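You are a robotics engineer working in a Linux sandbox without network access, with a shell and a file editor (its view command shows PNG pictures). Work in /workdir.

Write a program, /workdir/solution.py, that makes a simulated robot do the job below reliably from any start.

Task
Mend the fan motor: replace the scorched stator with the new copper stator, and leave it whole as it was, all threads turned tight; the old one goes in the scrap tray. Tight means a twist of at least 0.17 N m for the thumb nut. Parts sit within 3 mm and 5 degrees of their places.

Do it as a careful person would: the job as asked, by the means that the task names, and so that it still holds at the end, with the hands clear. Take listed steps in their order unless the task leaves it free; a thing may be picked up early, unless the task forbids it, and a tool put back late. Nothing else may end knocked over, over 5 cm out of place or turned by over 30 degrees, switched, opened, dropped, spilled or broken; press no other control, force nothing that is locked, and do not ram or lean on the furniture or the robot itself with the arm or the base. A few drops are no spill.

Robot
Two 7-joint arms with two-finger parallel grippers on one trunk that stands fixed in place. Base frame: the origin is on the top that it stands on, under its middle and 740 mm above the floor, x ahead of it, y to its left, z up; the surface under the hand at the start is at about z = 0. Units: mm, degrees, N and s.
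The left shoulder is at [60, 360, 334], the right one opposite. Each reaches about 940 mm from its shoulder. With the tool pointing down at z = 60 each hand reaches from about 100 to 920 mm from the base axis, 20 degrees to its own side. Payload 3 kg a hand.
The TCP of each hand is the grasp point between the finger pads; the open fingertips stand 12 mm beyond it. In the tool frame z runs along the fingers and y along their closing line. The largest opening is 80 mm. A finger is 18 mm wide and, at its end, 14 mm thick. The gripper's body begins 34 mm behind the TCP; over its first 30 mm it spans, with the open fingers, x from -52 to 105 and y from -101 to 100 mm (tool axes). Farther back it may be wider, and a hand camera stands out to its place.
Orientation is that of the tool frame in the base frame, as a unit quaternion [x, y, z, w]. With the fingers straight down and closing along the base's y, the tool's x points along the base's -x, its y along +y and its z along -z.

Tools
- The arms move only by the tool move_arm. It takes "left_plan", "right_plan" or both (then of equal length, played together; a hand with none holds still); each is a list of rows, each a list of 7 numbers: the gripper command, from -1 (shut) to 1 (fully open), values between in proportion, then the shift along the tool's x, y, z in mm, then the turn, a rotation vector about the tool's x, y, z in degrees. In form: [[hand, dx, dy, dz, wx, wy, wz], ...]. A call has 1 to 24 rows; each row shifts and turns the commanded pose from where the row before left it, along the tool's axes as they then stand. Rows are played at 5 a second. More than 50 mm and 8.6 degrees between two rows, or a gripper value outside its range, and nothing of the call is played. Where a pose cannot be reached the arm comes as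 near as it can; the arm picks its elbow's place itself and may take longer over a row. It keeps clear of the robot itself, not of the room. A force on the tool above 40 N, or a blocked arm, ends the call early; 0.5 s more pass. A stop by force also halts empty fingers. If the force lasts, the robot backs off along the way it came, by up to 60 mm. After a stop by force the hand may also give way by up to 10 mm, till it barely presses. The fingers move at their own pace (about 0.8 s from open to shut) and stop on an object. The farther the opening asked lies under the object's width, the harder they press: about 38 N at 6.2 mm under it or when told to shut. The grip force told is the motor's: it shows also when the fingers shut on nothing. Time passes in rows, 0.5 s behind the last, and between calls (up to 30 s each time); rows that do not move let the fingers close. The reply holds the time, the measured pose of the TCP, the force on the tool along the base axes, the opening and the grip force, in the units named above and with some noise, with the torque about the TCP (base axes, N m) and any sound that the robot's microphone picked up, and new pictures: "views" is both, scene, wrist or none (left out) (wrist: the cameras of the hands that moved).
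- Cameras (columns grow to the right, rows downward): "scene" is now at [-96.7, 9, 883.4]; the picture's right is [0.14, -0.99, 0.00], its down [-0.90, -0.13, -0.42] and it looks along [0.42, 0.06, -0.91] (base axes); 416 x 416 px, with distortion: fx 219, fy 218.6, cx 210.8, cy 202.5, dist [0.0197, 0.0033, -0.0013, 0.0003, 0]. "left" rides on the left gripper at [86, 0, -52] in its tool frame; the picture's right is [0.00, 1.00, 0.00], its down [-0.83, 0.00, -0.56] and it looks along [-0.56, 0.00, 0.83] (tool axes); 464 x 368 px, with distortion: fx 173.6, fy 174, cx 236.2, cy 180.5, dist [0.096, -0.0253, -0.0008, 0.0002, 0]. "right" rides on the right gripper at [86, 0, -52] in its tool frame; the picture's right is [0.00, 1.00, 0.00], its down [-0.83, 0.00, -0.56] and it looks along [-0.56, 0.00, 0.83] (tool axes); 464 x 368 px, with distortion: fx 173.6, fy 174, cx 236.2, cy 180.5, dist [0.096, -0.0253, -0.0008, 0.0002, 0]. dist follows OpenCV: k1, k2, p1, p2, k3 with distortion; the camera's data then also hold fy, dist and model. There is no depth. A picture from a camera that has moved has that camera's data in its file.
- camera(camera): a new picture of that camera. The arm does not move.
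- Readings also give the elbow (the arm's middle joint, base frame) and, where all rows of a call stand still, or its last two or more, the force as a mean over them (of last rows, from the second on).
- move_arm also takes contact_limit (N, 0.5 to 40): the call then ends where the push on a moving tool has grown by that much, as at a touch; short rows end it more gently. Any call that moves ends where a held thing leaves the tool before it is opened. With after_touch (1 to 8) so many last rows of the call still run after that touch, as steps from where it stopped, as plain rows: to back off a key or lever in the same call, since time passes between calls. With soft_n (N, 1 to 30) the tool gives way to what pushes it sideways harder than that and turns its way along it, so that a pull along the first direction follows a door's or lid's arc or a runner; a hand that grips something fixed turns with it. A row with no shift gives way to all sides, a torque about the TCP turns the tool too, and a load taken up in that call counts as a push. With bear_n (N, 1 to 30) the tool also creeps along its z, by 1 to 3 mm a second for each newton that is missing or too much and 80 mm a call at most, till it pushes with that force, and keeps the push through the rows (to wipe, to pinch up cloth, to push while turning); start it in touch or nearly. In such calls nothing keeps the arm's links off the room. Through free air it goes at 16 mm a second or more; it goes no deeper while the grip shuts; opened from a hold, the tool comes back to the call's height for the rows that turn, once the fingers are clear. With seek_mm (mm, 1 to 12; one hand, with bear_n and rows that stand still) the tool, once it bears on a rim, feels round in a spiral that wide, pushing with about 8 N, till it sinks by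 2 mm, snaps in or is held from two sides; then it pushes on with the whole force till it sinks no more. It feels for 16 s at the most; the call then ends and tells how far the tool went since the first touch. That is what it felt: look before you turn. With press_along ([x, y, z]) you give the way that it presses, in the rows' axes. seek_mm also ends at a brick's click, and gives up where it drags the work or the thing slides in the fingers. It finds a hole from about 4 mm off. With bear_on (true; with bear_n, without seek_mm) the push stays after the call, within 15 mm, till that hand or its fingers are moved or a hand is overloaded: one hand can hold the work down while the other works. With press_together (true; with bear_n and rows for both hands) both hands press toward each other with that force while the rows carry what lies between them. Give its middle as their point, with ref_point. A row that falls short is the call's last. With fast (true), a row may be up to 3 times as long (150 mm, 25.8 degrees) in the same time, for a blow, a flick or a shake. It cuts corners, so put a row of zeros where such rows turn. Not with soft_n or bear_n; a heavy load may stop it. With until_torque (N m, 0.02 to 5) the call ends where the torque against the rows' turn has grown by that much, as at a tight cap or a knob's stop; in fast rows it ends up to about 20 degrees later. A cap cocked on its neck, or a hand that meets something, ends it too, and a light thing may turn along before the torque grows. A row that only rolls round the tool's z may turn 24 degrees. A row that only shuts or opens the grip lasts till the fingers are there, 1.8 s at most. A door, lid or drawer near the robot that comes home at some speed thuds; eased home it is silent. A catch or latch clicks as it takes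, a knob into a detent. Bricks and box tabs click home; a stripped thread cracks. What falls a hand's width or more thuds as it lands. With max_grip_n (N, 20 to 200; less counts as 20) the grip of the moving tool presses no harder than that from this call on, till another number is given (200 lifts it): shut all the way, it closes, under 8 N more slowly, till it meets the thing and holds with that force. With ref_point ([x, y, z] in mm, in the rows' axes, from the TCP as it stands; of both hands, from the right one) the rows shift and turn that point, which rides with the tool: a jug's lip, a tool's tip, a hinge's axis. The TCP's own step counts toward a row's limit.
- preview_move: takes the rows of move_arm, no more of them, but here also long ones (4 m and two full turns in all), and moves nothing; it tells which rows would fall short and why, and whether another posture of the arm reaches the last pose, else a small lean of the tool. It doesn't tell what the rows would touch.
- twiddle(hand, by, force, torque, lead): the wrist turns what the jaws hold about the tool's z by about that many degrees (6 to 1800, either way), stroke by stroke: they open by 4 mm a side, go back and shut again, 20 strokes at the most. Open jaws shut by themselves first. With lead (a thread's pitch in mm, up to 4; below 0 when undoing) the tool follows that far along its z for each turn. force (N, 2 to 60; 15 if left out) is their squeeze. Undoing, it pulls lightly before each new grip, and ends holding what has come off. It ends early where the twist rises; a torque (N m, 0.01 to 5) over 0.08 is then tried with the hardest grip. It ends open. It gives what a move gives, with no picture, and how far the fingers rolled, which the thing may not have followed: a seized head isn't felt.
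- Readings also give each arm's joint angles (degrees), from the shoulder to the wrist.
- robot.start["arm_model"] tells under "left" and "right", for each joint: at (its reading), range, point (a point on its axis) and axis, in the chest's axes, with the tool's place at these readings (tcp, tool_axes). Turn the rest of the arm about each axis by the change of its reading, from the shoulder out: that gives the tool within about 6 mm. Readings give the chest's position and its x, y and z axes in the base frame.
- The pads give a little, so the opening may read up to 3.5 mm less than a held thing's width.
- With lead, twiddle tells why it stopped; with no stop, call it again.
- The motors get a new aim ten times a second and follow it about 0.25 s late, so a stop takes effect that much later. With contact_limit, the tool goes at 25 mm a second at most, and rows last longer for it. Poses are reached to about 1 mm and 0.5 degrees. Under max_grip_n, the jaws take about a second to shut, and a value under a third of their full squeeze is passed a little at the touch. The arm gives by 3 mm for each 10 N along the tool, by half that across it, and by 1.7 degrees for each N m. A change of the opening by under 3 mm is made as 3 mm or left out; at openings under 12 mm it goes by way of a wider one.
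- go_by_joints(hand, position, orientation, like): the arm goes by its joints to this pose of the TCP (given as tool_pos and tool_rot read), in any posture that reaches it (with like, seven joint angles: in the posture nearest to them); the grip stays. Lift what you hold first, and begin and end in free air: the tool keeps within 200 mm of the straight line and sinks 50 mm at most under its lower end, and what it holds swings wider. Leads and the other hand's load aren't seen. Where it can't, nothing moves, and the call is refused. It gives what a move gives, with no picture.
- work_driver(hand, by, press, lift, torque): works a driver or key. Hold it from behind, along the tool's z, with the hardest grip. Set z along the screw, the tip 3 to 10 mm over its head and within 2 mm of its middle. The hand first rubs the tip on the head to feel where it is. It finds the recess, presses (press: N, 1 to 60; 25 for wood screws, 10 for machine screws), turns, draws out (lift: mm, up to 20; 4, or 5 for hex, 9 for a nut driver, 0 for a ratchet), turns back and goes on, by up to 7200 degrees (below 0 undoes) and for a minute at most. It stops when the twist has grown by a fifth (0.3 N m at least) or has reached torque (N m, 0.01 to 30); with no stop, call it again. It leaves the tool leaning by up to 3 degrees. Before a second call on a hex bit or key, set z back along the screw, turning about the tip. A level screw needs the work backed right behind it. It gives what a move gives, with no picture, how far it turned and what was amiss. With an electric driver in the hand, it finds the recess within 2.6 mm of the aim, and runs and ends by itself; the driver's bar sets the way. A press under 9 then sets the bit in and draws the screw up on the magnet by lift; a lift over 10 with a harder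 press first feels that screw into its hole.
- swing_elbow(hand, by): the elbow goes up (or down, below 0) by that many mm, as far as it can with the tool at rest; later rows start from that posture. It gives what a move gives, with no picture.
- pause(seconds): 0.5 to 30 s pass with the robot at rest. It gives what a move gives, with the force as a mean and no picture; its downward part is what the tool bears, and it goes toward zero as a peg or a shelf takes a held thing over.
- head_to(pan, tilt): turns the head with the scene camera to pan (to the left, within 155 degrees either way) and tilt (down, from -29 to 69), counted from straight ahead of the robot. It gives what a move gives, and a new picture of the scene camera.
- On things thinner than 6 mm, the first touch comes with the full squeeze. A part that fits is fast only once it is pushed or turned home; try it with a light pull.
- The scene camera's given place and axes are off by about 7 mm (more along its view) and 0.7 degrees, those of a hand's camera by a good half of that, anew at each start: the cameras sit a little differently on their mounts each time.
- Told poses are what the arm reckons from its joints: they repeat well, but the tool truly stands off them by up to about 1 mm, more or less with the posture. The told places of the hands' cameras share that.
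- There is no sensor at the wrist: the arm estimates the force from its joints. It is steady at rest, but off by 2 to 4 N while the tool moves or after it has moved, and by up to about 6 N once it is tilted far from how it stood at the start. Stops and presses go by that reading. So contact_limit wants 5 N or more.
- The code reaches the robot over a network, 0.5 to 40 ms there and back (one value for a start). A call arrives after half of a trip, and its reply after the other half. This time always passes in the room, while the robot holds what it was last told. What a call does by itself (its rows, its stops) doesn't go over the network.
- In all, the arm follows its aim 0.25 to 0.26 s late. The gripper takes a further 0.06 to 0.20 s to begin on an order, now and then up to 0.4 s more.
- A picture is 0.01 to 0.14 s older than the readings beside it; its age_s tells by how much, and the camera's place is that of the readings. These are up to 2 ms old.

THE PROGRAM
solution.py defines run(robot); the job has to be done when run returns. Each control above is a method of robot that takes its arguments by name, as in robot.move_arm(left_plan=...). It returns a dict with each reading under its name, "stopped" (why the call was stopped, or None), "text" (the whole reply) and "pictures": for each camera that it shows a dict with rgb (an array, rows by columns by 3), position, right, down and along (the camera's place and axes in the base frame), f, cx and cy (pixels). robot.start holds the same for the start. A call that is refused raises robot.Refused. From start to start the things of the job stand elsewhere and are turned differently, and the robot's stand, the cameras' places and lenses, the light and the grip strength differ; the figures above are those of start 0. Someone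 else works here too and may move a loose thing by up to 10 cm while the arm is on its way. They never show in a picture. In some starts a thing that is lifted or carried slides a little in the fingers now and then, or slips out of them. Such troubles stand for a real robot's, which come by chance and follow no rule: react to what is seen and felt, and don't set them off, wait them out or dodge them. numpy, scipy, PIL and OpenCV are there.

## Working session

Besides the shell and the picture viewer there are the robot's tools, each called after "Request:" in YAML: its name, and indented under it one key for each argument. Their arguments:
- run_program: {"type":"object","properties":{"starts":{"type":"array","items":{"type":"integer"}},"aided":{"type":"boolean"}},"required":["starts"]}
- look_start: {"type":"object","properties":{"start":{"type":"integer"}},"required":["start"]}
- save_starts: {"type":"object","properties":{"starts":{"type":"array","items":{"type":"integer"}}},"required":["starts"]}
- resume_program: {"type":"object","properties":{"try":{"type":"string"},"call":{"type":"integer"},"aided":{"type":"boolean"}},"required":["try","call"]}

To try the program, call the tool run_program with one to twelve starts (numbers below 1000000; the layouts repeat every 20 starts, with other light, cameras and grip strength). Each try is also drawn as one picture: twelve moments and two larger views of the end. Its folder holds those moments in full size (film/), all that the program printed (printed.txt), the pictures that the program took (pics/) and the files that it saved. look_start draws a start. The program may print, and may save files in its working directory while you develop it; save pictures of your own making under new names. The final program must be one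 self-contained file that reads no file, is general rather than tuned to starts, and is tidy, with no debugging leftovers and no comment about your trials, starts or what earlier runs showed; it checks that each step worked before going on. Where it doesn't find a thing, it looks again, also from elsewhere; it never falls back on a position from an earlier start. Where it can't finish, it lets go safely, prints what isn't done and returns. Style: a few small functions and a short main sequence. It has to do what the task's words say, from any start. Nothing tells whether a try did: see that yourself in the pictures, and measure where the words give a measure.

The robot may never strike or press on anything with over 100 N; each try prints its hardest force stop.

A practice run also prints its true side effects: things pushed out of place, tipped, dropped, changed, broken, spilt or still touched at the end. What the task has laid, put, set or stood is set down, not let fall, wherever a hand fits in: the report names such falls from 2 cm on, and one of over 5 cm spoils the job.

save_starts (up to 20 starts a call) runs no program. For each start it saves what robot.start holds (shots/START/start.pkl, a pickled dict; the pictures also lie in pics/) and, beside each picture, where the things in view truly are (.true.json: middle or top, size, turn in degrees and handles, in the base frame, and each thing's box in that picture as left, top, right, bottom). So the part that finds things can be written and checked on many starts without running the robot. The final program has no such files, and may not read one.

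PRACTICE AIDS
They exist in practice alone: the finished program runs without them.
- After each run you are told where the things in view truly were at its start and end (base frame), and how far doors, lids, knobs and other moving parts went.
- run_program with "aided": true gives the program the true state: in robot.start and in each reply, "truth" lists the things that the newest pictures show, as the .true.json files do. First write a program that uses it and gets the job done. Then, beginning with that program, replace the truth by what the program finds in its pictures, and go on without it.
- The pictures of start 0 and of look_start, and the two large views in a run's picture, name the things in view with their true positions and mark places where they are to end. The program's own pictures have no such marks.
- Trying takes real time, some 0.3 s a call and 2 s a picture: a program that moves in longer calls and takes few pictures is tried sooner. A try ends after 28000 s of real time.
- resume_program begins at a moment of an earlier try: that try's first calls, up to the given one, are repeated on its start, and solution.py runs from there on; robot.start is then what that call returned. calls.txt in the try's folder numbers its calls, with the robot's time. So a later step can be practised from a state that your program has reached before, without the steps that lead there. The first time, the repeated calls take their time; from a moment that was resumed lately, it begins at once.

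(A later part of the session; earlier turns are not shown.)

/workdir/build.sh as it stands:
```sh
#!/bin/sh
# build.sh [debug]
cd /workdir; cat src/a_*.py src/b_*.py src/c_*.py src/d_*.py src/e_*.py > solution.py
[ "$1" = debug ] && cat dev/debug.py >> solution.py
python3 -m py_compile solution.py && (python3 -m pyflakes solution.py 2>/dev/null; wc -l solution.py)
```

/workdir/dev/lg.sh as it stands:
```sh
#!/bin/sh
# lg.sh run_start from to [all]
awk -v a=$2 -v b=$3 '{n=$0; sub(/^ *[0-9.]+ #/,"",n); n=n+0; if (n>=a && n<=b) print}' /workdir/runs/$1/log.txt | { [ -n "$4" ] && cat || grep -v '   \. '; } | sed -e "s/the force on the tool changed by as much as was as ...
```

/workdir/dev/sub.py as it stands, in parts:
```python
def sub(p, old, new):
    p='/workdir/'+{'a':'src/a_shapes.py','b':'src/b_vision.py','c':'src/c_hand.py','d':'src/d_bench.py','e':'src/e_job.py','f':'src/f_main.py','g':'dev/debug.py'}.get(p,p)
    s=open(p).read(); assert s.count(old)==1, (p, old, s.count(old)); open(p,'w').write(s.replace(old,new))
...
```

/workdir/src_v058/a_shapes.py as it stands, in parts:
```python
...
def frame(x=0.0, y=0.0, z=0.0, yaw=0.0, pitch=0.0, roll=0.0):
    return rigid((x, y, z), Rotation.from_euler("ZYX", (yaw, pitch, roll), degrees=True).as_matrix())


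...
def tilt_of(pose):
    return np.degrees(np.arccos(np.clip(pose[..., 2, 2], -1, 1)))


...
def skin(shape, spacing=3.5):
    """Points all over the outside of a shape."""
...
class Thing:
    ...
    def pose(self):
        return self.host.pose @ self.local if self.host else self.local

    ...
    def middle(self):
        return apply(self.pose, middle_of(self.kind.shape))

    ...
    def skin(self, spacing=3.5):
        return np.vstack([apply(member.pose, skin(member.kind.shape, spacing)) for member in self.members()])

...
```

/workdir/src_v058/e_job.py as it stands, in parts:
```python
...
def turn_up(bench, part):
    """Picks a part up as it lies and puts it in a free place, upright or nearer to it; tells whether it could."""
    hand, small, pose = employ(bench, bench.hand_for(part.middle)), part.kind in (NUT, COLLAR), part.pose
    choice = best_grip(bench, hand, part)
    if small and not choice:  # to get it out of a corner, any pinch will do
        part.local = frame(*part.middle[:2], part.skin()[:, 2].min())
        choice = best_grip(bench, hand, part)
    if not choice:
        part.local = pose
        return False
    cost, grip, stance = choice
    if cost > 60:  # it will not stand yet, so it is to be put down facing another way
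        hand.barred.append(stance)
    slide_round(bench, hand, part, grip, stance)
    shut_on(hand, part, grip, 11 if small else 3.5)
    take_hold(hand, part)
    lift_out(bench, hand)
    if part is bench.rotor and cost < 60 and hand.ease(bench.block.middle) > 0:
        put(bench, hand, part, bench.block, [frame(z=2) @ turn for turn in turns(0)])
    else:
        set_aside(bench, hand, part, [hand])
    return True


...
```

```bash
cd /workdir && W=170 dev/lg.sh 058_start311 552 572 all; ls runs/058_start311/film
```

```text
1302.2 #552 r move 1 pic [300.0 103.4 104.7 68.2 -0.0 -0.2] o 78.2 F [-1.0 1.4 1.2] Tz -0.11 q [71 18 -8 133 5 28 -9] ['hardest press of base trunk or arm so far: 41 N']
1302.2 #552 spot motor True [0.67] [ 304.3 114.3 -0.2 -111.8] err [ 0.3 1.3 -0.2] yaw 0.2 tilt 0
1303.1 #553 r move 1 [299.8 105.1 89.0 68.2 0.1 -0.2] o 78.2 F [-0.2 1.8 1.9] Tz -0.07 q [71 20 -8 132 5 27 -9] ['hardest press of base trunk or arm so far: 41 N']
1305.4 #554 r move 9 cl [300.4 105.0 53.5 68.2 -0.0 -0.2] o 78.2 F [-1.2 1.3 1.3] Tz -0.07 q [70 25 -6 131 6 22 -10] ['hardest press of base trunk or arm so far: 41 N']
1306.1 #555 r move 1 pic [300.2 104.9 53.5 68.2 -0.0 -0.2] o 78.2 F [-1.1 1.3 1.4] Tz -0.08 q [70 25 -6 131 6 22 -10] ['hardest press of base trunk or arm so far: 41 N']
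1306.1 #555 spot motor True [0.59] [ 304.4 114.2 0.9 -111.9] err [0.4 1.2 0.9] yaw 0.1 tilt 0
1306.9 #556 r move 1 [300.1 104.9 54.7 68.2 -0.0 -0.2] o 78.2 F [-1.3 1.2 1.0] Tz -0.06 q [70 25 -6 131 6 23 -10] ['hardest press of base trunk or arm so far: 41 N']
1308.5 #557 r move 1 grip [300.1 104.8 54.7 67.8 0.0 -0.3] o 55.9 F [-1.5 0.9 1.8] Tz -0.21 q [70 25 -6 131 7 22 -10] ['hardest press of base trunk or arm so far: 41 N']
1309.2 #558 r move 1 pic [300.2 104.8 54.7 67.8 -0.0 -0.2] o 55.9 F [-1.4 1.2 1.0] Tz -0.1 q [70 25 -6 131 6 23 -10] ['hardest press of base trunk or arm so far: 41 N']
1309.2 #558 inhand scorched stator fit 0.44 seen [ 10. 0. -28.4 0. 0.8 0. ] kept [ 10.3 0. -26.8 0. 0. 0. ] err [0.1 0.4 0.9] yaw -0.2 tilt 0
1310.2 #559 r move 2 [300.2 104.7 64.4 67.8 0.1 -0.2] o 55.9 F [-0.5 0.4 -3.5] Tz -0.05 q [70 24 -6 131 6 24 -9] ['hardest press of base trunk or arm so far: 41 N']
1311.3 #560 r move 3 [300.1 104.5 81.9 67.8 0.1 -0.2] o 55.9 F [0.4 1.1 -2.8] Tz -0.08 q [70 21 -7 132 5 26 -9] ['hardest press of base trunk or arm so far: 41 N']
1312.0 #561 r move 1 pic [300.3 104.7 82.1 67.8 0.1 -0.2] o 55.9 F [0.2 0.9 -2.9] Tz -0.07 q [70 21 -7 132 5 26 -9] ['hardest press of base trunk or arm so far: 41 N']
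1312.0 #561 inhand scorched stator fit 0.59 seen [ 9.9 -0.1 -28.4 0. 1.2 0. ] kept [ 10.3 0. -26.8 0. 0. 0. ] err [0.2 0.2 0.3] yaw -0.2 tilt 0
1312.0 #561 inhand scorched stator fit 0.62 seen [ 11.5 0. -28.9 -0. 0.4 0. ] kept [ 10.3 0. -26.8 0. 0. 0. ] err [0.2 0.2 0.3] yaw -0.2 tilt 0
1312.0 #562 INJECT scorched stator
1313.4 #563 r move 3 [266.6 119.5 85.7 66.2 -0.1 -0.5] o 70.4 F [3.9 -0.8 6.9] Tz -0.09 q [74 21 -7 132 4 26 -2] ['hardest press of base trunk or arm so far: 41 N']
1314.1 #564 r move 1 [266.6 119.5 85.6 66.2 -0.1 -0.5] o 70.4 F [3.7 -0.8 6.6] Tz -0.07 q [74 21 -7 132 4 26 -2] ['hardest press of base trunk or arm so far: 41 N']
1315.4 #565 r move 1 [266.4 123.3 93.4 66.3 -0.4 -0.3] o 0.0 F [2.7 1.2 22.1] Tz 0.03 q [74 20 -6 132 4 27 -2] ['hardest press of base trunk or arm so far: 41 N']
1317.3 #566 r move 1 [266.6 124.0 93.2 66.2 -0.2 -0.1] o 72.5 F [-0.9 -0.5 1.2] Tz -0.02 q [74 20 -6 132 4 27 -2] ['hardest press of base trunk or arm so far: 41 N']
1318.4 #567 r move 3 [264.5 119.7 117.4 66.3 0.2 -0.0] o 72.5 F [-0.1 1.2 0.1] Tz -0.06 q [74 16 -6 133 3 30 -2] ['hardest press of base trunk or arm so far: 41 N']
1318.4 #567 PRINT Trying again: the right hand fell short of [266. 123. 128. 66. -0. -0.].
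1319.4 #568 r move 2 [264.4 119.5 150.2 66.2 0.2 -0.0] o 72.5 F [-2.1 0.5 0.7] Tz -0.07 q [74 12 -7 133 2 35 -1] ['hardest press of base trunk or arm so far: 41 N']
1324.2 #569 r move 21 [270.2 -1.3 399.6 104.5 -0.3 0.1] o 72.5 F [-1.3 1.4 0.2] Tz -0.1 q [66 -25 -5 134 -2 70 -42] ['hardest press of base trunk or arm so far: 41 N']
1327.3 #570 r go_b 0 {'hand': 'right'} [468.1 -469.0 744.3 30.3 0.1 0.3] o 72.5 F [0.4 2.8 0.6] Tz -0.02 q [49 0 -65 51 1 128 -45] ['hardest press of base trunk or arm so
1330.4 #571 r go_b 0 {'hand': 'right'} [269.9 -0.3 399.6 104.8 0.2 0.1] o 72.5 F [-0.6 0.5 0.4] Tz -0.04 q [58 -25 1 134 0 71 -45] ['hardest press of base trunk or arm so
1335.9 #572 r move 24 [257.4 100.5 172.1 -162.5 0.0 0.0] o 72.5 F [-0.9 0.5 1.0] Tz -0.03 q [59 6 7 136 -1 36 -129] ['hardest press of base trunk or arm so far: 41 N']
00_0s.png
01_49s.png
02_104s.png
03_166s.png
04_267s.png
05_407s.png
06_638s.png
07_839s.png
08_1058s.png
09_1315s.png
10_1652s.png
11_1977s.png
```

```bash
cd /workdir && cat dev/inject.sh; sed -n 1,200p dev/debug.py | cut -c1-160
```

```text
#!/bin/sh
# inject.sh SALT MOST 'ODDS' 'FAR'
cd /workdir; ./build.sh debug; printf 'SALT = %s\nMOST = %s\nODDS = %s\nFAR = %s\n' "$1" "$2" "$3" "${4:-(20, 260)}" >> solution.py; cat dev/x30.py >> solution.py; python3 -m py_compile solution.py


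# ======== development logging ========
import time as _time, traceback as _tb, functools as _ft
np.set_printoptions(suppress=True, precision=2, linewidth=200)
_L = open('log.txt', 'w'); _S = dict(t=0, truth={}, n=0, bench=None, cpu=_time.process_time())
def _log(*a):
    print('%6.1f #%d' % (_S['t'], _S['n']), *a, file=_L, flush=True)
_NAMES = {'collar': 'thrust collar', 'motor': 'motor base', 'new stator': 'copper stator', 'bracket': 'bearing bracket'}
_HALF = {'collar': 5, 'motor': 52, 'new stator': 20, 'scorched stator': 20, 'rotor': 53, 'bracket': 24.3, 'thumb nut': 7, 'rotor block': 10, 'scrap tray': 11, '
def _err(thing, pose=None):
    pose = thing.pose if pose is None else pose
    c = apply(pose, np.array([0, 0, _HALF[thing.name]]))
    ts = [t for t in _S['truth'] if t['name'] == _NAMES.get(thing.name, thing.name) and 'centre' in t]
    if not ts: return '-'
    t = min(ts, key=lambda t: norm(c - t['centre']))
    return 'err %s yaw %.1f tilt %s' % (np.round(c - t['centre'], 1), wrap(as_stance(pose)[3] - t['yaw'], thing.kind.period) if thing.kind.period else 0, t['til
class _Spy:
    def __init__(s, robot): s._r = robot; s.start = robot.start; s.Refused = robot.Refused
    def __getattr__(s, name):
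        def call(**kw):
            _S['n'] += 1
            rep = getattr(s._r, name)(**kw); _S['t'] = rep.get('time_s', _S['t'])
            if rep.get('pictures') and 'truth' in rep: _S['truth'] = rep['truth']
            extra = [l[:150] for l in rep['text'].split('\n') if not l.startswith(('left_', 'right_', 'chest', 'head pan', 'time_s', 'left joints', 'right joint
            side = 'left' if 'left_plan' in kw or kw.get('hand') == 'left' else 'right'
            if name == 'preview_move' and 'fall short' in rep['text']:
                _log('   . preview', rep['text'][rep['text'].index('fall short') + 12:][:230])
            if name not in ('camera', 'head_to', 'preview_move'):
                opts = {k: v for k, v in kw.items() if not k.endswith('_plan') and k not in ('position', 'orientation', 'like')}
                st = as_stance(rigid(rep[side + '_tool_pos'], Rotation.from_quat(rep[side + '_tool_rot']).as_matrix()) @ TURN_OVER)
                _log('   .', side[0], name[:4], len(kw.get(side + '_plan', [])), opts or '', st.round(1).tolist(), 'o', rep[side + '_opening'], 'F', rep[side + 
            return rep
        return call
def _wrap(name, after=None, before=None):
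    f = globals()[name]
    @_ft.wraps(f)
    def g(*a, **k):
        if before: before(*a, **k)
        r = f(*a, **k)
        if after: after(r, *a, **k)
        return r
    globals()[name] = g
_fits = []
_wrap('refine', lambda r, *a, **k: _fits.append(r[1]))
_wrap('spot', lambda r, view, thing, *a: _log('spot', thing.name, r, np.round(_fits, 2), as_stance(thing.pose)[:4].round(1), _err(thing)), lambda *a: _fits.clea
_wrap('pick_out', lambda r, view, thing, *a: _log('pick_out', thing.name, r, np.round(_fits, 2), as_stance(thing.pose).round(1), _err(thing)), lambda *a: _fits.
_wrap('seen_in_hand', lambda r, view, hand, part, *a: _log('inhand', part.name, 'fit %.2f' % r[1], 'seen', as_stance(r[0]).round(1), 'kept', as_stance(part.loca
_wrap('calibrate', lambda r, bench, hand: _log('mount', hand.side, as_step(hand.mount).round(2)))
_wrap('survey', lambda r, bench: _log('survey', bench.hand.side, [(t.name, as_stance(t.pose)[[0, 1, 3]].round().tolist()) for t in bench.standing()]))
_wrap('stroke_range', lambda r, *a: _log('range', np.round(r)))
_wrap('lower', lambda r, hand, stance, seek: _log('lower', r, (hand.stance - stance).round(1)))
_wrap('persist', before=lambda step, *a: _log('STEP', step.__name__, [getattr(x, 'name', x) for x in a[1:]], 'cpu %.0f' % (_time.process_time() - _S['cpu'])))
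def _lost(bench, part):
    _log('LOST', part.name, 'at', (inv(bench.motor.pose) @ part.pose)[:3, 3].round().tolist())
def _found(r, bench, part):
    _log('FOUND', part.name, getattr(part.host, 'name', None), apply(inv(bench.motor.pose), part.middle).round().tolist(), 'tilt %.0f' % tilt_of(part.pose), 'fi
_wrap('find', before=_lost, after=_found)
def _located(r, views, part, heights, near, spread, seats):
    _S['fit'] = r[2]; pose = r[0].pose @ r[1] if r[0] else r[1]
    _log('locate', part.name, len(views), spread, getattr(r[0], 'name', None), as_stance(pose).round(1).tolist(), 'fit %.2f' % r[2], _err(part, pose))
_wrap('locate', after=_located)
_wrap('shut_on', lambda r, hand, part, grip, *a: grip is not part.kind.grip and _log('ODD', part.name, grip.width, hand.stance.round().tolist(), 'o', hand.openi
import pickle as _pk
_vi = View.__init__
def _view_init(s, picture, *a): _vi(s, picture, *a); s.picture = picture
View.__init__ = _view_init
_bi = Bench.__init__
def _bench_init(s, robot): _bi(s, robot); _S['bench'] = s
Bench.__init__ = _bench_init
def _state():
    b = _S['bench']; every = b.things + b.hands
    return dict(things=[(t.name, every.index(t.host) if t.host else None, t.local, t.lost) for t in b.things], clutter=b.clutter, pan=b.pan, truth=_S['truth'],
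                hands=[(h.side, h.aim, h.pose, h.opening, h.jaws, h.mount, h.barred, h.hold and tuple(h.hold)) for h in b.hands])
def _dump(name, **more): _pk.dump(dict(_state(), **more), open('%s_%04d.pkl' % (name, _S['n']), 'wb'))
_hv = Hand.view
def _hand_view(s):
    v = _hv(s); v.hand = (s.pose, s.opening); return v
Hand.view = _hand_view
_wrap('locate', before=lambda views, part, heights, near, spread, seats: _dump('loc%d' % spread, part=_S['bench'].things.index(part), near=near, spread=spread, 
_wrap('best_grip', lambda r, bench, hand, part: r or (_log('NOGRIP', part.name), _dump('nogrip', part=bench.things.index(part))))
_print = print
def print(*a, **k):
    _print(*a, **k)
    if 'file' not in k:
        _log('PRINT', *a); _dump('setback')
        if 'I do not find' in a[0] and 'SALT' in globals() and _S.setdefault('nf', []).append(1) is None and len(_S['nf']) > 1: raise RuntimeError('stopping ear
_run = run
def run(robot):
    try: _run(_Spy(robot))
    except Exception:
        _log(_tb.format_exc()); raise
    _log('END cpu %.0f' % (_time.process_time() - _S['cpu']))
```

```bash
cd /workdir && cat dev/resume.sh; cat dev/sub.py; ls runs/058_start311/setback*; cat dev/x30.py
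```

```text
#!/bin/sh
# resume.sh PICKLE SKIP : a debug build that begins from a saved state (both hands empty), leaving out SKIP steps
cd /workdir; ./build.sh debug
python3 - "$1" "$2" >> solution.py <<'PY'
import sys, base64, zlib
print("STATE = %r\n_skip = [%s]" % (base64.b64encode(zlib.compress(open('/workdir/runs/' + sys.argv[1], 'rb').read())), sys.argv[2]))
print('''
def survey(b):
    import base64, zlib, pickle
    d = pickle.loads(zlib.decompress(base64.b64decode(STATE)))
    b.hands.sort(key=lambda h: h.side != d['hands'][0][0]); every = b.things + b.hands
    for t, (name, host, local, lost) in zip(b.things, d['things']): t.rest_on(None if host is None else every[host], local); t.lost = lost
    b.clutter, b.pan = d['clutter'], d['pan']
    for h, (side, aim, pose, opening, jaws, mount, barred, hold) in zip(b.hands, d['hands']):
        h.jaws, h.mount, h.calibrated = jaws, mount, not np.allclose(mount, np.eye(4))
_persist = persist
def persist(step, bench, *a):
    _skip[0] -= 1
    if _skip[0] < 0: return _persist(step, bench, *a)
''')
PY
python3 -m py_compile solution.py
def sub(p, old, new):
    p='/workdir/'+{'a':'src/a_shapes.py','b':'src/b_vision.py','c':'src/c_hand.py','d':'src/d_bench.py','e':'src/e_job.py','f':'src/f_main.py','g':'dev/debug.py'}.get(p,p)
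    s=open(p).read(); assert s.count(old)==1, (p, old, s.count(old)); open(p,'w').write(s.replace(old,new))
def between(p, a, b, new):
    p='/workdir/'+{'a':'src/a_shapes.py','b':'src/b_vision.py','c':'src/c_hand.py','d':'src/d_bench.py','e':'src/e_job.py','f':'src/f_main.py','g':'dev/debug.py'}.get(p,p)
    s=open(p).read(); i=s.index(a); j=s.index(b,i) if b else len(s); open(p,'w').write(s[:i]+new+s[j:])
runs/058_start311/setback_0249.pkl
runs/058_start311/setback_0308.pkl
runs/058_start311/setback_0318.pkl
runs/058_start311/setback_0327.pkl
runs/058_start311/setback_0391.pkl
runs/058_start311/setback_0567.pkl
runs/058_start311/setback_0588.pkl
runs/058_start311/setback_0607.pkl
runs/058_start311/setback_0627.pkl
runs/058_start311/setback_0647.pkl
runs/058_start311/setback_0667.pkl
runs/058_start311/setback_0688.pkl
runs/058_start311/setback_0708.pkl
runs/058_start311/setback_0728.pkl

# ---- practice only: opens the fingers now and then during a carry, to try the recovery
import random
_rnd = random.Random(); _D = dict(left=None, count=0, hand=None)
def _armed(r, hand, part):
    _D['left'], _D['hand'] = None, hand
    if hand.hold is part.kind.grip and _D['count'] < MOST and _rnd.random() < ODDS.get(part.name, 0) and part not in _D:
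        _D['left'] = _rnd.uniform(*FAR); _D[part] = 1
_wrap('take_hold', _armed)
class _Dropper:
    def __init__(s, r): s._r = r; s.start = r.start; s.Refused = r.Refused
    def __getattr__(s, name): return getattr(s._r, name)
    def move_arm(s, **kw):
        hand = _D['hand']; key = hand and hand.side + '_plan'
        if _D['left'] is None or not hand.riders or key not in kw or len(kw) > 1: return s._r.move_arm(**kw)
        plan = kw[key]
        for k, row in enumerate(plan):
            _D['left'] -= norm(row[1:4])
            if _D['left'] < 0:
                _D['left'] = None; _D['count'] += 1; g = min(hand.hold.width + 14, 80) / 40 - 1
                _log('INJECT', hand.riders[0].name)
                first = plan[:k] + [[g] + r[1:] for r in plan[k:k + 3]]
                s._r.move_arm(**{key: first}); s._r.move_arm(**{key: [[g] + [0] * 6]})
                return dict(s._r.move_arm(**{key: [[-1] + [0] * 6]}), stopped='practice drop')
        return s._r.move_arm(**kw)
_job = _run
def _run(robot):
    _rnd.seed(int(abs(robot.start['left_tool_pos'][0]) * 977 + abs(robot.start['right_joint angles'][0]) * 131) + SALT)
    _job(_Dropper(robot))
```

View /workdir/runs/058_start311/film/11_1977s.png

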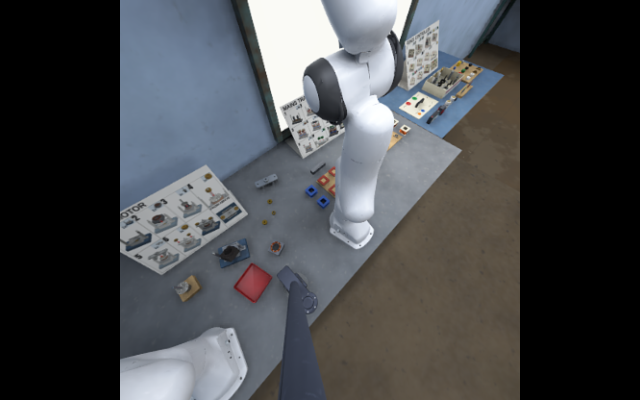

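```bash
cd /workdir && python3 - <<'E'
import sys; sys.path.insert(0,'dev')
from sub import *
sub('e', '''    if small and not choice:  # to get it out of a corner, any pinch will do
        part.local = frame(*part.middle[:2], part.skin()[:, 2].min())
''', '''    if not choice and (small or tilt_of(pose) < 35):  # in a corner, the fingers have to square it up
        part.local = frame(*part.middle[:2], part.skin()[:, 2].min(), np.degrees(np.arctan2(pose[1, 0], pose[0, 0])))
''')
E
dev/resume.sh 058_start311/setback_0588.pkl 4
```

```text
1867 solution.py
```

Request:
resume_program:
  try: "058_start311"
  call: 588
  aided: true

```text
start 311: the program ran to its end; ended at 2329 s after 470 calls; force stops 0; side effects: none; picture: runs/059_start311/film.png
truly, at the start (base frame, mm): motor base middle [311.0, 105.0, 52.0], turned -103.0 degrees; copper stator middle [184.0, -38.0, 20.0], turned 22.0 degrees; bearing bracket middle [311.0, 105.0, 82.0], turned -103.0 degrees; thumb nut middle [321.0, 152.0, 101.0], turned -103.0 degrees; thumb nut middle [300.0, 58.0, 101.0], turned -103.0 degrees; scorched stator middle [311.0, 105.0, 47.0], turned -103.0 degrees; scrap top [153.0, 123.0, 4.0], turned 8.0 degrees; rotor block middle [310.0, 320.0, 10.0], turned -90.0 degrees; fan motor leaflet middle [529.0, 166.0, 133.0], turned -93.0 degrees
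truly, at the end (base frame, mm): motor base middle [304.0, 112.0, 52.0], turned -112.0 degrees; copper stator middle [303.0, 112.0, 47.0], turned -22.0 degrees; rotor middle [304.0, 112.0, 71.0], turned -37.0 degrees; thrust collar middle [303.0, 112.0, 82.0], turned -168.0 degrees; bearing bracket middle [304.0, 112.0, 82.0], turned -113.0 degrees; thumb nut middle [322.0, 156.0, 101.0], turned -154.0 degrees; thumb nut middle [285.0, 68.0, 101.0], turned -150.0 degrees; scorched stator middle [139.0, 119.0, 24.0], turned -121.0 degrees; scrap top [141.0, 120.0, 4.0], turned 15.0 degrees
Trying again: the new stator is not where it was.
```

```bash
cd /workdir && N=30 dev/sum.sh 059 | cut -c1-200; cp -r src src_v059; ./build.sh; python3 dev/unused.py; awk 'length>120' solution.py | wc -l; cat src/b_vision.py
```

```text
== 059_start311: 8 steps; 2328.7 #470 END cpu 154
1606.2 #54 FOUND scorched stator motor [0 -0 47] tilt 0 fit 0.30 -
1666.6 #83 ! the new stator is not where it was.
1800.5 #131 FOUND new stator None [276 -86 18] tilt 0 fit 0.62 -
1774 solution.py
dups []
0


# ------------------------------------------------------------------ seeing

Sighting = namedtuple("Sighting", "view points pixels normals weights")
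STANDING = (20, 20, 0.7, 0.01, 0.01, 20)  # how far a thing on the table may be off: shifts, then turns
LOOSE = (20, 20, 6, 1, 1, 20)
SEATED = (0.5, 0.5, 0.5, 0.5, 0.5, 0.5)
MOUNT = (3, 3, 6, 0.5, 0.5, 0.5)
FIXED = (1e-4,) * 6
CELL = 4.0
TABLE = np.moveaxis(np.mgrid[-80:720:CELL, -700:700:CELL, :1], 0, -1)[:, :, 0]
# The least and the most hue, saturation and brightness, with the table taken as a grey of brightness 1.
COLOURS = {"blue": ((190, 0.17, 0.3), (225, 1, 2)), "brass": ((36, 0.33, 0.3), (60, 1, 4)),
           "copper": ((5, 0.17, 0.3), (27, 1, 4)), "tan": ((27, 0.28, 0.7), (44, 0.65, 4)),
           "red": ((-15, 0.4, 0.5), (5, 1, 4)), "grey": ((-60, 0, 0), (300, 0.25, 9)),
           "cream": ((25, 0.06, 0.85), (75, 0.25, 9)), "black": ((-60, 0, 0), (300, 1, 0.5))}


def cells(points):
    index = np.round((points[..., :2] - TABLE[0, 0, :2]) / CELL).astype(int)
    return tuple(np.moveaxis(np.clip(index, 0, np.subtract(TABLE.shape[:2], 1)), -1, 0))


def relief(points):
    """How high points reach over each of the table's cells."""
    heights = np.zeros(TABLE.shape[:2], np.float32)
    np.maximum.at(heights, cells(points), points[:, 2])
    return heights


def distances(taken):
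    """How far each of the table's cells lies from those that are taken."""
    return CELL * cv2.distanceTransform(np.uint8(~taken), cv2.DIST_L2, 5)


def sample(image, pixels, how=cv2.INTER_LINEAR):
    flat = pixels.reshape(-1, 2).astype(np.float32)
    values = cv2.remap(image, np.resize(flat, (len(flat) // 1024 + 1, 1024, 2)), None, how)
    return values.reshape(-1, *image.shape[2:])[:len(flat)].reshape(*pixels.shape[:-1], *image.shape[2:])


class View:
    """A picture with its camera; mount is how the camera truly sits, seen from where it is said to be."""

    def __init__(self, picture, mount=np.eye(4)):
        self.rgb = cv2.GaussianBlur(picture["rgb"].astype(np.float32), (0, 0), 0.6)
        self.told = rigid(picture["position"], np.c_[picture["right"], picture["down"], picture["along"]])
        self.mount = mount
        self.focal = np.array([picture["f"], picture.get("fy", picture["f"])])
        self.middle = np.array([picture["cx"], picture["cy"]])
        self.dist = picture.get("dist", np.zeros(5))
        self.free = np.pad(np.ones(np.subtract(self.rgb.shape[:2], 8), np.uint8), 4)
        self.depth = np.full(self.free.shape, 1e5, np.float32)
        r, g, b = np.moveaxis(self.rgb, 2, 0)
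        tones = np.dstack([(r + g + b) / 3, r - b, (r + b) / 2 - g])
        level = cv2.GaussianBlur(tones[..., 0], (0, 0), 4)[..., None] + 25
        self.du, self.dv = (cv2.Scharr(tones, -1, k, 1 - k) / 32 / level for k in (1, 0))
        uu, vv, uv = (self.du ** 2).sum(2), (self.dv ** 2).sum(2), (self.du * self.dv).sum(2)
        faint = max(0.015 ** 2, 4 * np.median(uu + vv))
        self.grain = np.dstack([uu - vv, 2 * uv]) / (uu + vv + faint)[..., None]

    @property
    def eye(self):
        return (self.told @ self.mount)[:3, 3]

    def project(self, points, mount_step=np.zeros(6)):
        seen = apply(inv(self.told @ self.mount @ nudge(mount_step)), points)
        x, y = np.moveaxis(seen[..., :2] / np.maximum(seen[..., 2:], 1.0), -1, 0)
        k1, k2, p1, p2, k3 = self.dist
        rr = np.minimum(x * x + y * y, 3.0)
        scale = 1 + rr * (k1 + rr * (k2 + rr * k3))
        u = x * scale + 2 * p1 * x * y + p2 * (rr + 2 * x * x)
        v = y * scale + 2 * p2 * x * y + p1 * (rr + 2 * y * y)
        return np.clip(np.stack([u, v], -1) * self.focal + self.middle, -9999, 9999)

    def hide(self, shape, pose, margin=2):
        for prism in (prism for prism in shape if prism.sort != "hole"):
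            rim = outline(prism, 5.0)[0]
            corners = apply(pose, np.vstack([np.c_[rim, np.full(len(rim), z)] for z in (prism.z0, prism.z1)]))
            corners = corners[(corners - self.eye) @ self.told[:3, 2] > 1]
            if len(corners):
                hull = cv2.convexHull(np.round(self.project(corners)).astype(np.int32))
                cv2.fillConvexPoly(self.free, hull, 0)
                cv2.polylines(self.free, [hull], True, 0, 2 * margin + 1)

    def hide_thing(self, thing, margin=2):
        for member in thing.members():
            self.hide(member.kind.shape, member.pose, margin)

    def spots(self, points):
        return tuple(np.clip(np.round(self.project(points)[:, ::-1]).astype(int), 0, np.subtract(self.free.shape, 1)).T)

    def in_sight(self, points):
        return norm(points - self.eye, axis=-1) < self.depth[self.spots(points)] + 6

    def account_for(self, things, clutter, sought):
        """Notes what the known things hide, and masks their edges; all of those that might pass for what is sought."""
        points, uncluttered = np.vstack([thing.skin(1.2) for thing in things]), np.ones_like(self.free)
        uncluttered[self.spots(clutter)] = 0
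        np.minimum.at(self.depth, self.spots(points), norm(points - self.eye, axis=1))
        self.depth = cv2.erode(self.depth, np.ones((3, 3))) * self.free
        for thing in things:
            if sought.kind.colour != "brass":
                self.free[self.spots(apply(thing.pose, self.expect(thing, thing.pose, 1.0)[0]))] = 0
            for member in thing.members():
                if member.kind is LEAFLET or member.kind.colour == sought.kind.colour:
                    self.hide(member.kind.shape, member.pose @ frame(y=25 * (member.kind is LEAFLET)), 1)
        self.free = cv2.erode(self.free, np.ones((3, 3))) & cv2.erode(uncluttered, np.ones((17, 17)))

    @cached_property
    def colours(self):
        """Hue, saturation and brightness of each pixel, with the table taken as a grey of brightness 1."""
        table = self.spots(TABLE[norm(TABLE - (260, 0, 0), axis=-1) < 330])
        bare = self.rgb[table][self.free[table] > 0]
        grey = np.median(bare, axis=0) if len(bare) else np.float32(100)
        colours = cv2.cvtColor(self.rgb / grey, cv2.COLOR_RGB2HSV)
        colours[..., 0] = wrap(colours[..., 0] - 120) + 120
        return colours

    def coloured(self, name):
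        return cv2.inRange(self.colours, *np.float64(COLOURS[name])) // 255

    def from_above(self, mask, height):
        """Which of the table's cells show a mask of the picture, at a height over the table."""
        return sample(np.uint8(mask & self.free), self.project(TABLE + (0, 0, height)), cv2.INTER_NEAREST)

    def pixel_size(self, pose):
        return norm(self.eye - pose[:3, 3]) / self.focal[0]

    def expect(self, thing, pose, spacing):
        """A thing's edge points (in its own frame), their pixels, and the edges' normals in the picture."""
        points, ways = thing.seen_edges(apply(inv(pose), self.eye), max(2.0, spacing * self.pixel_size(pose)))
        points, ways = (lines[self.in_sight(apply(pose, points))] for lines in (points, ways))
        pixels = self.project(apply(pose, points))
        along = self.project(apply(pose, points + 0.1 * ways)) - pixels
        return points, pixels, along[:, ::-1] * (1, -1) / np.maximum(norm(along, axis=1, keepdims=True), 1e-9)

    def agreement(self, pixels, normals):
        """From 0 to 1: how well the picture has edges that run as expected."""
        doubled = np.c_[normals[:, 0] ** 2 - normals[:, 1] ** 2, 2 * normals[:, 0] * normals[:, 1]]
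        free = sample(self.free, pixels, cv2.INTER_NEAREST)
        total = ((sample(self.grain, pixels) * doubled).sum(-1) * free).sum(-1)
        return total / np.maximum(free.sum(-1), max(0.4 * len(normals), 1))

    def fit(self, thing, pose):
        return self.agreement(*self.expect(thing, pose, 2.0)[1:])

    def sighting(self, thing, pose, reach):
        """For each edge point, the best edge in the picture within reach pixels."""
        points, pixels, normals = self.expect(thing, pose, 2.0)
        steps = np.arange(-reach - 0.5, reach + 0.6, 0.5)
        line = pixels[:, None] + steps[:, None] * normals[:, None]
        slopes = [sample(slope, line, cv2.INTER_CUBIC) for slope in (self.du, self.dv)]
        strength = norm(slopes[0] * normals[:, None, :1] + slopes[1] * normals[:, None, 1:], axis=-1)
        peak = (strength[:, 1:-1] >= strength[:, :-2]) & (strength[:, 1:-1] > strength[:, 2:])
        best = 1 + (peak * np.sqrt(strength[:, 1:-1]) * np.exp(-0.5 * (steps[1:-1] / reach) ** 2)).argmax(1)
        before, top, after = (strength[np.arange(len(best)), best + k] for k in (-1, 0, 1))
        shift = steps[best] + np.clip(0.25 * (after - before) / np.maximum(2 * top - before - after, 1e-9), -1, 1)
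        weights = peak.any(1) * top ** 2 / (top ** 2 + 0.04 ** 2) * sample(self.free, pixels, cv2.INTER_NEAREST)
        return Sighting(self, points, pixels + shift[:, None] * normals, normals, weights * 40 / max(weights.sum(), 40))


def solve(sightings, pose, pivot, slack, mount_slack=FIXED, tolerance=0.4):
    """The pose, moved about a pivot, and the step of the camera's mount that explain the sightings best."""
    def moved(steps):
        return pivot @ nudge(steps[:6]) @ inv(pivot) @ pose

    def misses(steps):
        return np.concatenate([((s.view.project(apply(moved(steps), s.points), steps[6:]) - s.pixels)
                                * s.normals).sum(1) for s in sightings])

    steps, prior = np.zeros(12), (0.4 / np.r_[slack, mount_slack]) ** 2
    miss = misses(steps)
    slope = np.array([misses(0.01 * unit) - miss for unit in np.eye(12)]).T / 0.01
    for width in tolerance * np.array([30, 10, 3, 1.5, 1, 1, 1]):
        weights = np.concatenate([s.weights for s in sightings]) / (1 + (miss / width) ** 2)
        weighed = slope.T * weights
        steps = steps - np.linalg.solve(weighed @ slope + np.diag(prior), weighed @ miss + prior * steps)
        miss = misses(steps)
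    return moved(steps), steps[6:]


def refine(views, thing, start, slack=STANDING, pivot=None):
    """The pose near start at which a thing's edges fit the pictures, and how well they fit."""
    pivot, pose = frame(*start[:3, 3]) if pivot is None else pivot, start
    if not thing.kind.period and abs(start[2, 2]) > 0.95:
        slack = (*slack[:5], 0.01)
    for reach in (3.0, 2.0, 1.2):
        pose = solve([view.sighting(thing, pose, reach) for view in views], start, pivot, slack, FIXED, 0.3 * reach)[0]
    return pose, np.mean([view.fit(thing, pose) for view in views])


def best_of(view, thing, poses, shifts):
    """Of all the poses, each moved by each of the shifts, the one that fits a picture best."""
    best = (-1.0, None)
    for pose in poses:
        points, _, normals = view.expect(thing, pose, 4.0)
        scores = view.agreement(view.project(apply(pose, points) + shifts[:, None]), normals)
        if scores.max() > best[0]:
            best = scores.max(), frame(*shifts[scores.argmax()]) @ pose
    return best[1]


def search(view, thing, guess, reach, spread):
    """The pose on the table that fits best within reach of the guess and a spread of yaw to either side."""
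    step = 1.5 * view.pixel_size(guess)
    yaw_step, across = np.degrees(1.5 * step / thing.radius), int(reach / step)
    count = int(spread / yaw_step + 0.5)
    return best_of(view, thing, [spun(guess, yaw) for yaw in yaw_step * np.arange(-count, count + 1)],
                   step * np.mgrid[-across:across + 1, -across:across + 1, :1].reshape(3, -1).T)


def kernel(radius):
    return cv2.getStructuringElement(cv2.MORPH_ELLIPSE, (2 * int(radius / CELL + 0.5) + 1,) * 2)


def patches(view, thing, top):
    """The middles of the patches that have a thing's colour and about its size."""
    mask = view.from_above(view.coloured(thing.kind.colour), 20.0 if thing.kind is BASE else top / 2)
    mask = cv2.morphologyEx(mask, cv2.MORPH_CLOSE, kernel(min(0.4 * thing.radius, 25)))
    _, _, stats, middles = cv2.connectedComponentsWithStats(mask)
    share = stats[:, cv2.CC_STAT_AREA] * CELL ** 2 / thing.radius ** 2
    return [TABLE[0, 0] + (CELL * row, CELL * column, 0)
            for (column, row), size in zip(middles[1:], share[1:]) if 0.12 < size < 9]


def detect(view, thing, near):
    """The likeliest pose in which a picture shows a thing standing on the table by itself, if there is one."""
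    rest = thing.grounded(frame(yaw=-90, roll=thing.kind.tilts[0]))
    reach, spread = 8 + min(0.6 * thing.radius, 70), 40 if thing.kind is LEAFLET else thing.kind.period / 2
    vivid, best = view.from_above(view.colours[..., 1] > 0.3, 10), (0.22, None)
    middles = patches(view, thing, apply(rest, skin(thing.kind.shape))[:, 2].max())
    for middle in sorted(middles, key=lambda middle: norm(middle[:2] - near))[:6]:
        pose, fit = refine([view], thing, search(view, thing, frame(*middle) @ rest, reach, spread))
        around = np.abs(norm(TABLE[..., :2] - pose[:2, 3], axis=-1) - thing.radius - 25) < 12
        merit = fit - vivid[around].sum() / max(around.sum(), 1) - max(norm(pose[:2, 3] - near) - 150, 0) / 1200
        best = max(best, (merit, pose), key=lambda entry: entry[0])
    return best[1]


# ------------------------------------------------------------------ seeing a part that lies anyhow

CHANCE = np.random.default_rng(0)
SIDES = np.array([frame(yaw=137.5 * k, pitch=np.degrees(np.arcsin(z)))[:3, 0]
                  for k, z in enumerate(np.linspace(-0.993, 0.993, 150))])  # directions spread evenly all round
FLAT, ANYHOW = np.array([1, 1, 0.05, 0, 0, 1]), np.ones(6)  # the shifts and turns that a pose is free to make


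@lru_cache(maxsize=None)
def aspects(shape):
    """A shape as seen from each of the sides: 64 points on its edges, their ways, and 64 points round its contour."""
    found, middle, thing = [], middle_of(shape), Thing("", Kind(shape, None, 0))
    for side in SIDES:
        lines, plane = np.hstack(thing.seen_edges(middle + 200 * side, 2.0)), null_space([side])
        hull = cv2.convexHull(np.float32((skin(shape, 2.0) - middle) @ plane))[:, 0]
        arc = np.cumsum(norm(hull - np.roll(hull, 1, axis=0), axis=1))
        contour = np.array([np.interp(np.arange(64) / 64, arc / arc[-1], axis, period=1) for axis in hull.T])
        found.append(np.c_[lines[np.linspace(0, len(lines) - 1, 64).astype(int)], middle + (plane @ contour).T])
    return np.split(CHANCE.permutation(found, axis=1), 3, axis=-1)


def traces(view, kind, blur):
    """Layers of a picture: its unexplained edges near a part's colour and that colour, blurred; and its depth."""
    mask, reach = view.coloured(kind.colour), 29 if kind is STATOR else 5
    weights = 0.3 + 0.7 * cv2.dilate(mask, np.ones((reach, reach)))
    layers = np.float32(np.dstack([view.grain * weights[..., None], mask]) * view.free[..., None])
    return np.dstack([cv2.GaussianBlur(layers, (0, 0), blur), view.depth])


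def likeness(views, fields, kind, poses, count):
    """For each of many poses, how well so many of a part's edges agree with the traces in the pictures."""
    (points, ways, contours), middle, total, seen = aspects(kind.shape), middle_of(kind.shape), 0, 0
    for view, field in zip(views, fields):
        side = ((np.einsum("nij,ni->nj", poses[:, :3, :3], view.eye - poses[:, :3, 3]) - middle) @ SIDES.T).argmax(1)
        placed = apply(poses, points[side, :count])
        pixels = view.project(placed)
        du, dv = np.moveaxis(view.project(apply(poses, points[side, :count] + ways[side, :count])) - pixels, -1, 0)
        cos, sin, _, depth = np.moveaxis(sample(field, pixels, cv2.INTER_NEAREST), -1, 0)
        agreement = (cos * (dv * dv - du * du) - sin * 2 * du * dv) / (du * du + dv * dv + 1e-9)
        if kind.colour == "brass":  # its shine makes false edges, so what counts most is that its colour fills it
            rim, centre = (view.project(apply(poses, local)) for local in (contours[side, :count], middle[None]))
            inner, outer = (sample(field, centre + scale * (rim - centre))[..., 2] for scale in (0.9, 1.2))
            agreement = (agreement + 3 * (inner - outer)) / 4
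        in_sight = norm(placed - view.eye, axis=-1) < depth + 6
        total, seen = total + (in_sight * agreement).sum(1), seen + in_sight.sum(1)
    return total / np.maximum(seen, 0.7 * count * len(views))


def tumbles(kind, heights, near, spread, anyhow, count=8000):
    """Poses in which a part may have come down on the heights: at one of its tilts, or anyhow."""
    lowest = np.cos(np.radians(min(180, kind.tilts[-1] + 25)))
    tilts = np.degrees(np.arccos(CHANCE.uniform(lowest, 1, count))) if anyhow else CHANCE.choice(kind.tilts, count)
    angles = np.c_[CHANCE.uniform(0, 360, count), tilts, anyhow * CHANCE.uniform(0, 360, count)]
    poses = rigid(np.c_[CHANCE.normal(near, spread, (count, 2)), np.zeros(count)],
                  Rotation.from_euler("ZXZ", angles, degrees=True).as_matrix()) @ frame(*-middle_of(kind.shape))
    points = apply(poses, CHANCE.choice(skin(kind.shape), 120))
    poses[:, 2, 3] += (heights[cells(points)] - points[..., 2]).max(1)
    return poses


def snags(seat, count=8000):
    """Poses in which a part may be caught, askew, above its seat."""
    steps = CHANCE.normal(0, (5, 5, 20, 14, 14, 14), (count, 6))
    return seat @ nudge(np.c_[steps[:, :2], np.abs(steps[:, 2]), steps[:, 3:]])


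def climb(views, kind, batches, freedom):
    """Takes the likeliest poses of each batch and improves them by small chance steps; returns the best."""
    fields = [traces(view, kind, 2.5) for view in views]
    poses = np.vstack([batch[np.argsort(-likeness(views, fields, kind, batch, 20))[:100]] for batch in batches])
    lever = np.r_[1, 1, 1, [85 / norm(skin(kind.shape) - middle_of(kind.shape), axis=1).max()] * 3]
    for blur, stride in zip(np.geomspace(2.8, 0.6, 10), np.geomspace(4, 0.5, 10)):
        brood = 8 if len(poses) > 500 else 24
        steps = CHANCE.normal(0, stride, (len(poses) * brood, 6)) * CHANCE.random((len(poses) * brood, 1))
        steps[::brood] = 0
        poses = np.repeat(poses, brood, axis=0)
        pivots = rigid(apply(poses, middle_of(kind.shape)[None])[:, 0], np.tile(np.eye(3), (len(poses), 1, 1)))
        poses = pivots @ nudge(steps * freedom * lever) @ inv(pivots) @ poses
        fields = [traces(view, kind, blur) for view in views]
        scores = likeness(views, fields, kind, poses, 32 if brood == 8 else 64).reshape(-1, brood)
        best = np.argsort(-scores.max(1))[:int(0.6 * len(scores)) + 1]
        poses = poses[best * brood + scores.argmax(1)[best]]
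    return poses[0]


def locate(views, part, heights, near, spread, seats):
    """A fallen part's likeliest host and pose, and how well that fits. Table and seats are believed more readily."""
    kind, seated = part.kind, [host.pose @ seat for host, seat in seats]
    flat = climb(views, kind, (tumbles(kind, 0 * heights, near, spread, False) for _ in range(20)), FLAT)
    anyhow = climb(views, kind, chain((tumbles(kind, heights, near, 0.7 * spread, True) for _ in range(30)),
                                      (snags(pose) for pose in islice(cycle(seated), 8))), ANYHOW)
    poses = [refine(views, part, anyhow, (3, 3, 3, 6, 6, 6))[0], refine(views, part, part.grounded(flat))[0],
             *(refine(views, part, pose, SEATED)[0] for pose in seated)]
    fits = likeness(views, [traces(view, kind, 0.6) for view in views], kind, np.array(poses), 64)
    apart = [norm(apply(pose, middle_of(kind.shape)) - apply(anyhow, middle_of(kind.shape))) for pose in seated]
    sunk = max(-1.5 - apply(poses[0], skin(kind.shape))[:, 2].min(), 0)
    best = np.argmax(fits + [-0.04 * sunk, 0.04, *(0.3 if distance < 4 else 0.08 for distance in apart)])
    return (*(seats[best - 2] if best > 1 else (None, poses[best])), fits[best])
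```

```bash
cd /workdir && ./build.sh && cp solution.py good_059.py && grep -c "_log\|truth\|open(" solution.py
```

```text
1774 solution.py
0
```

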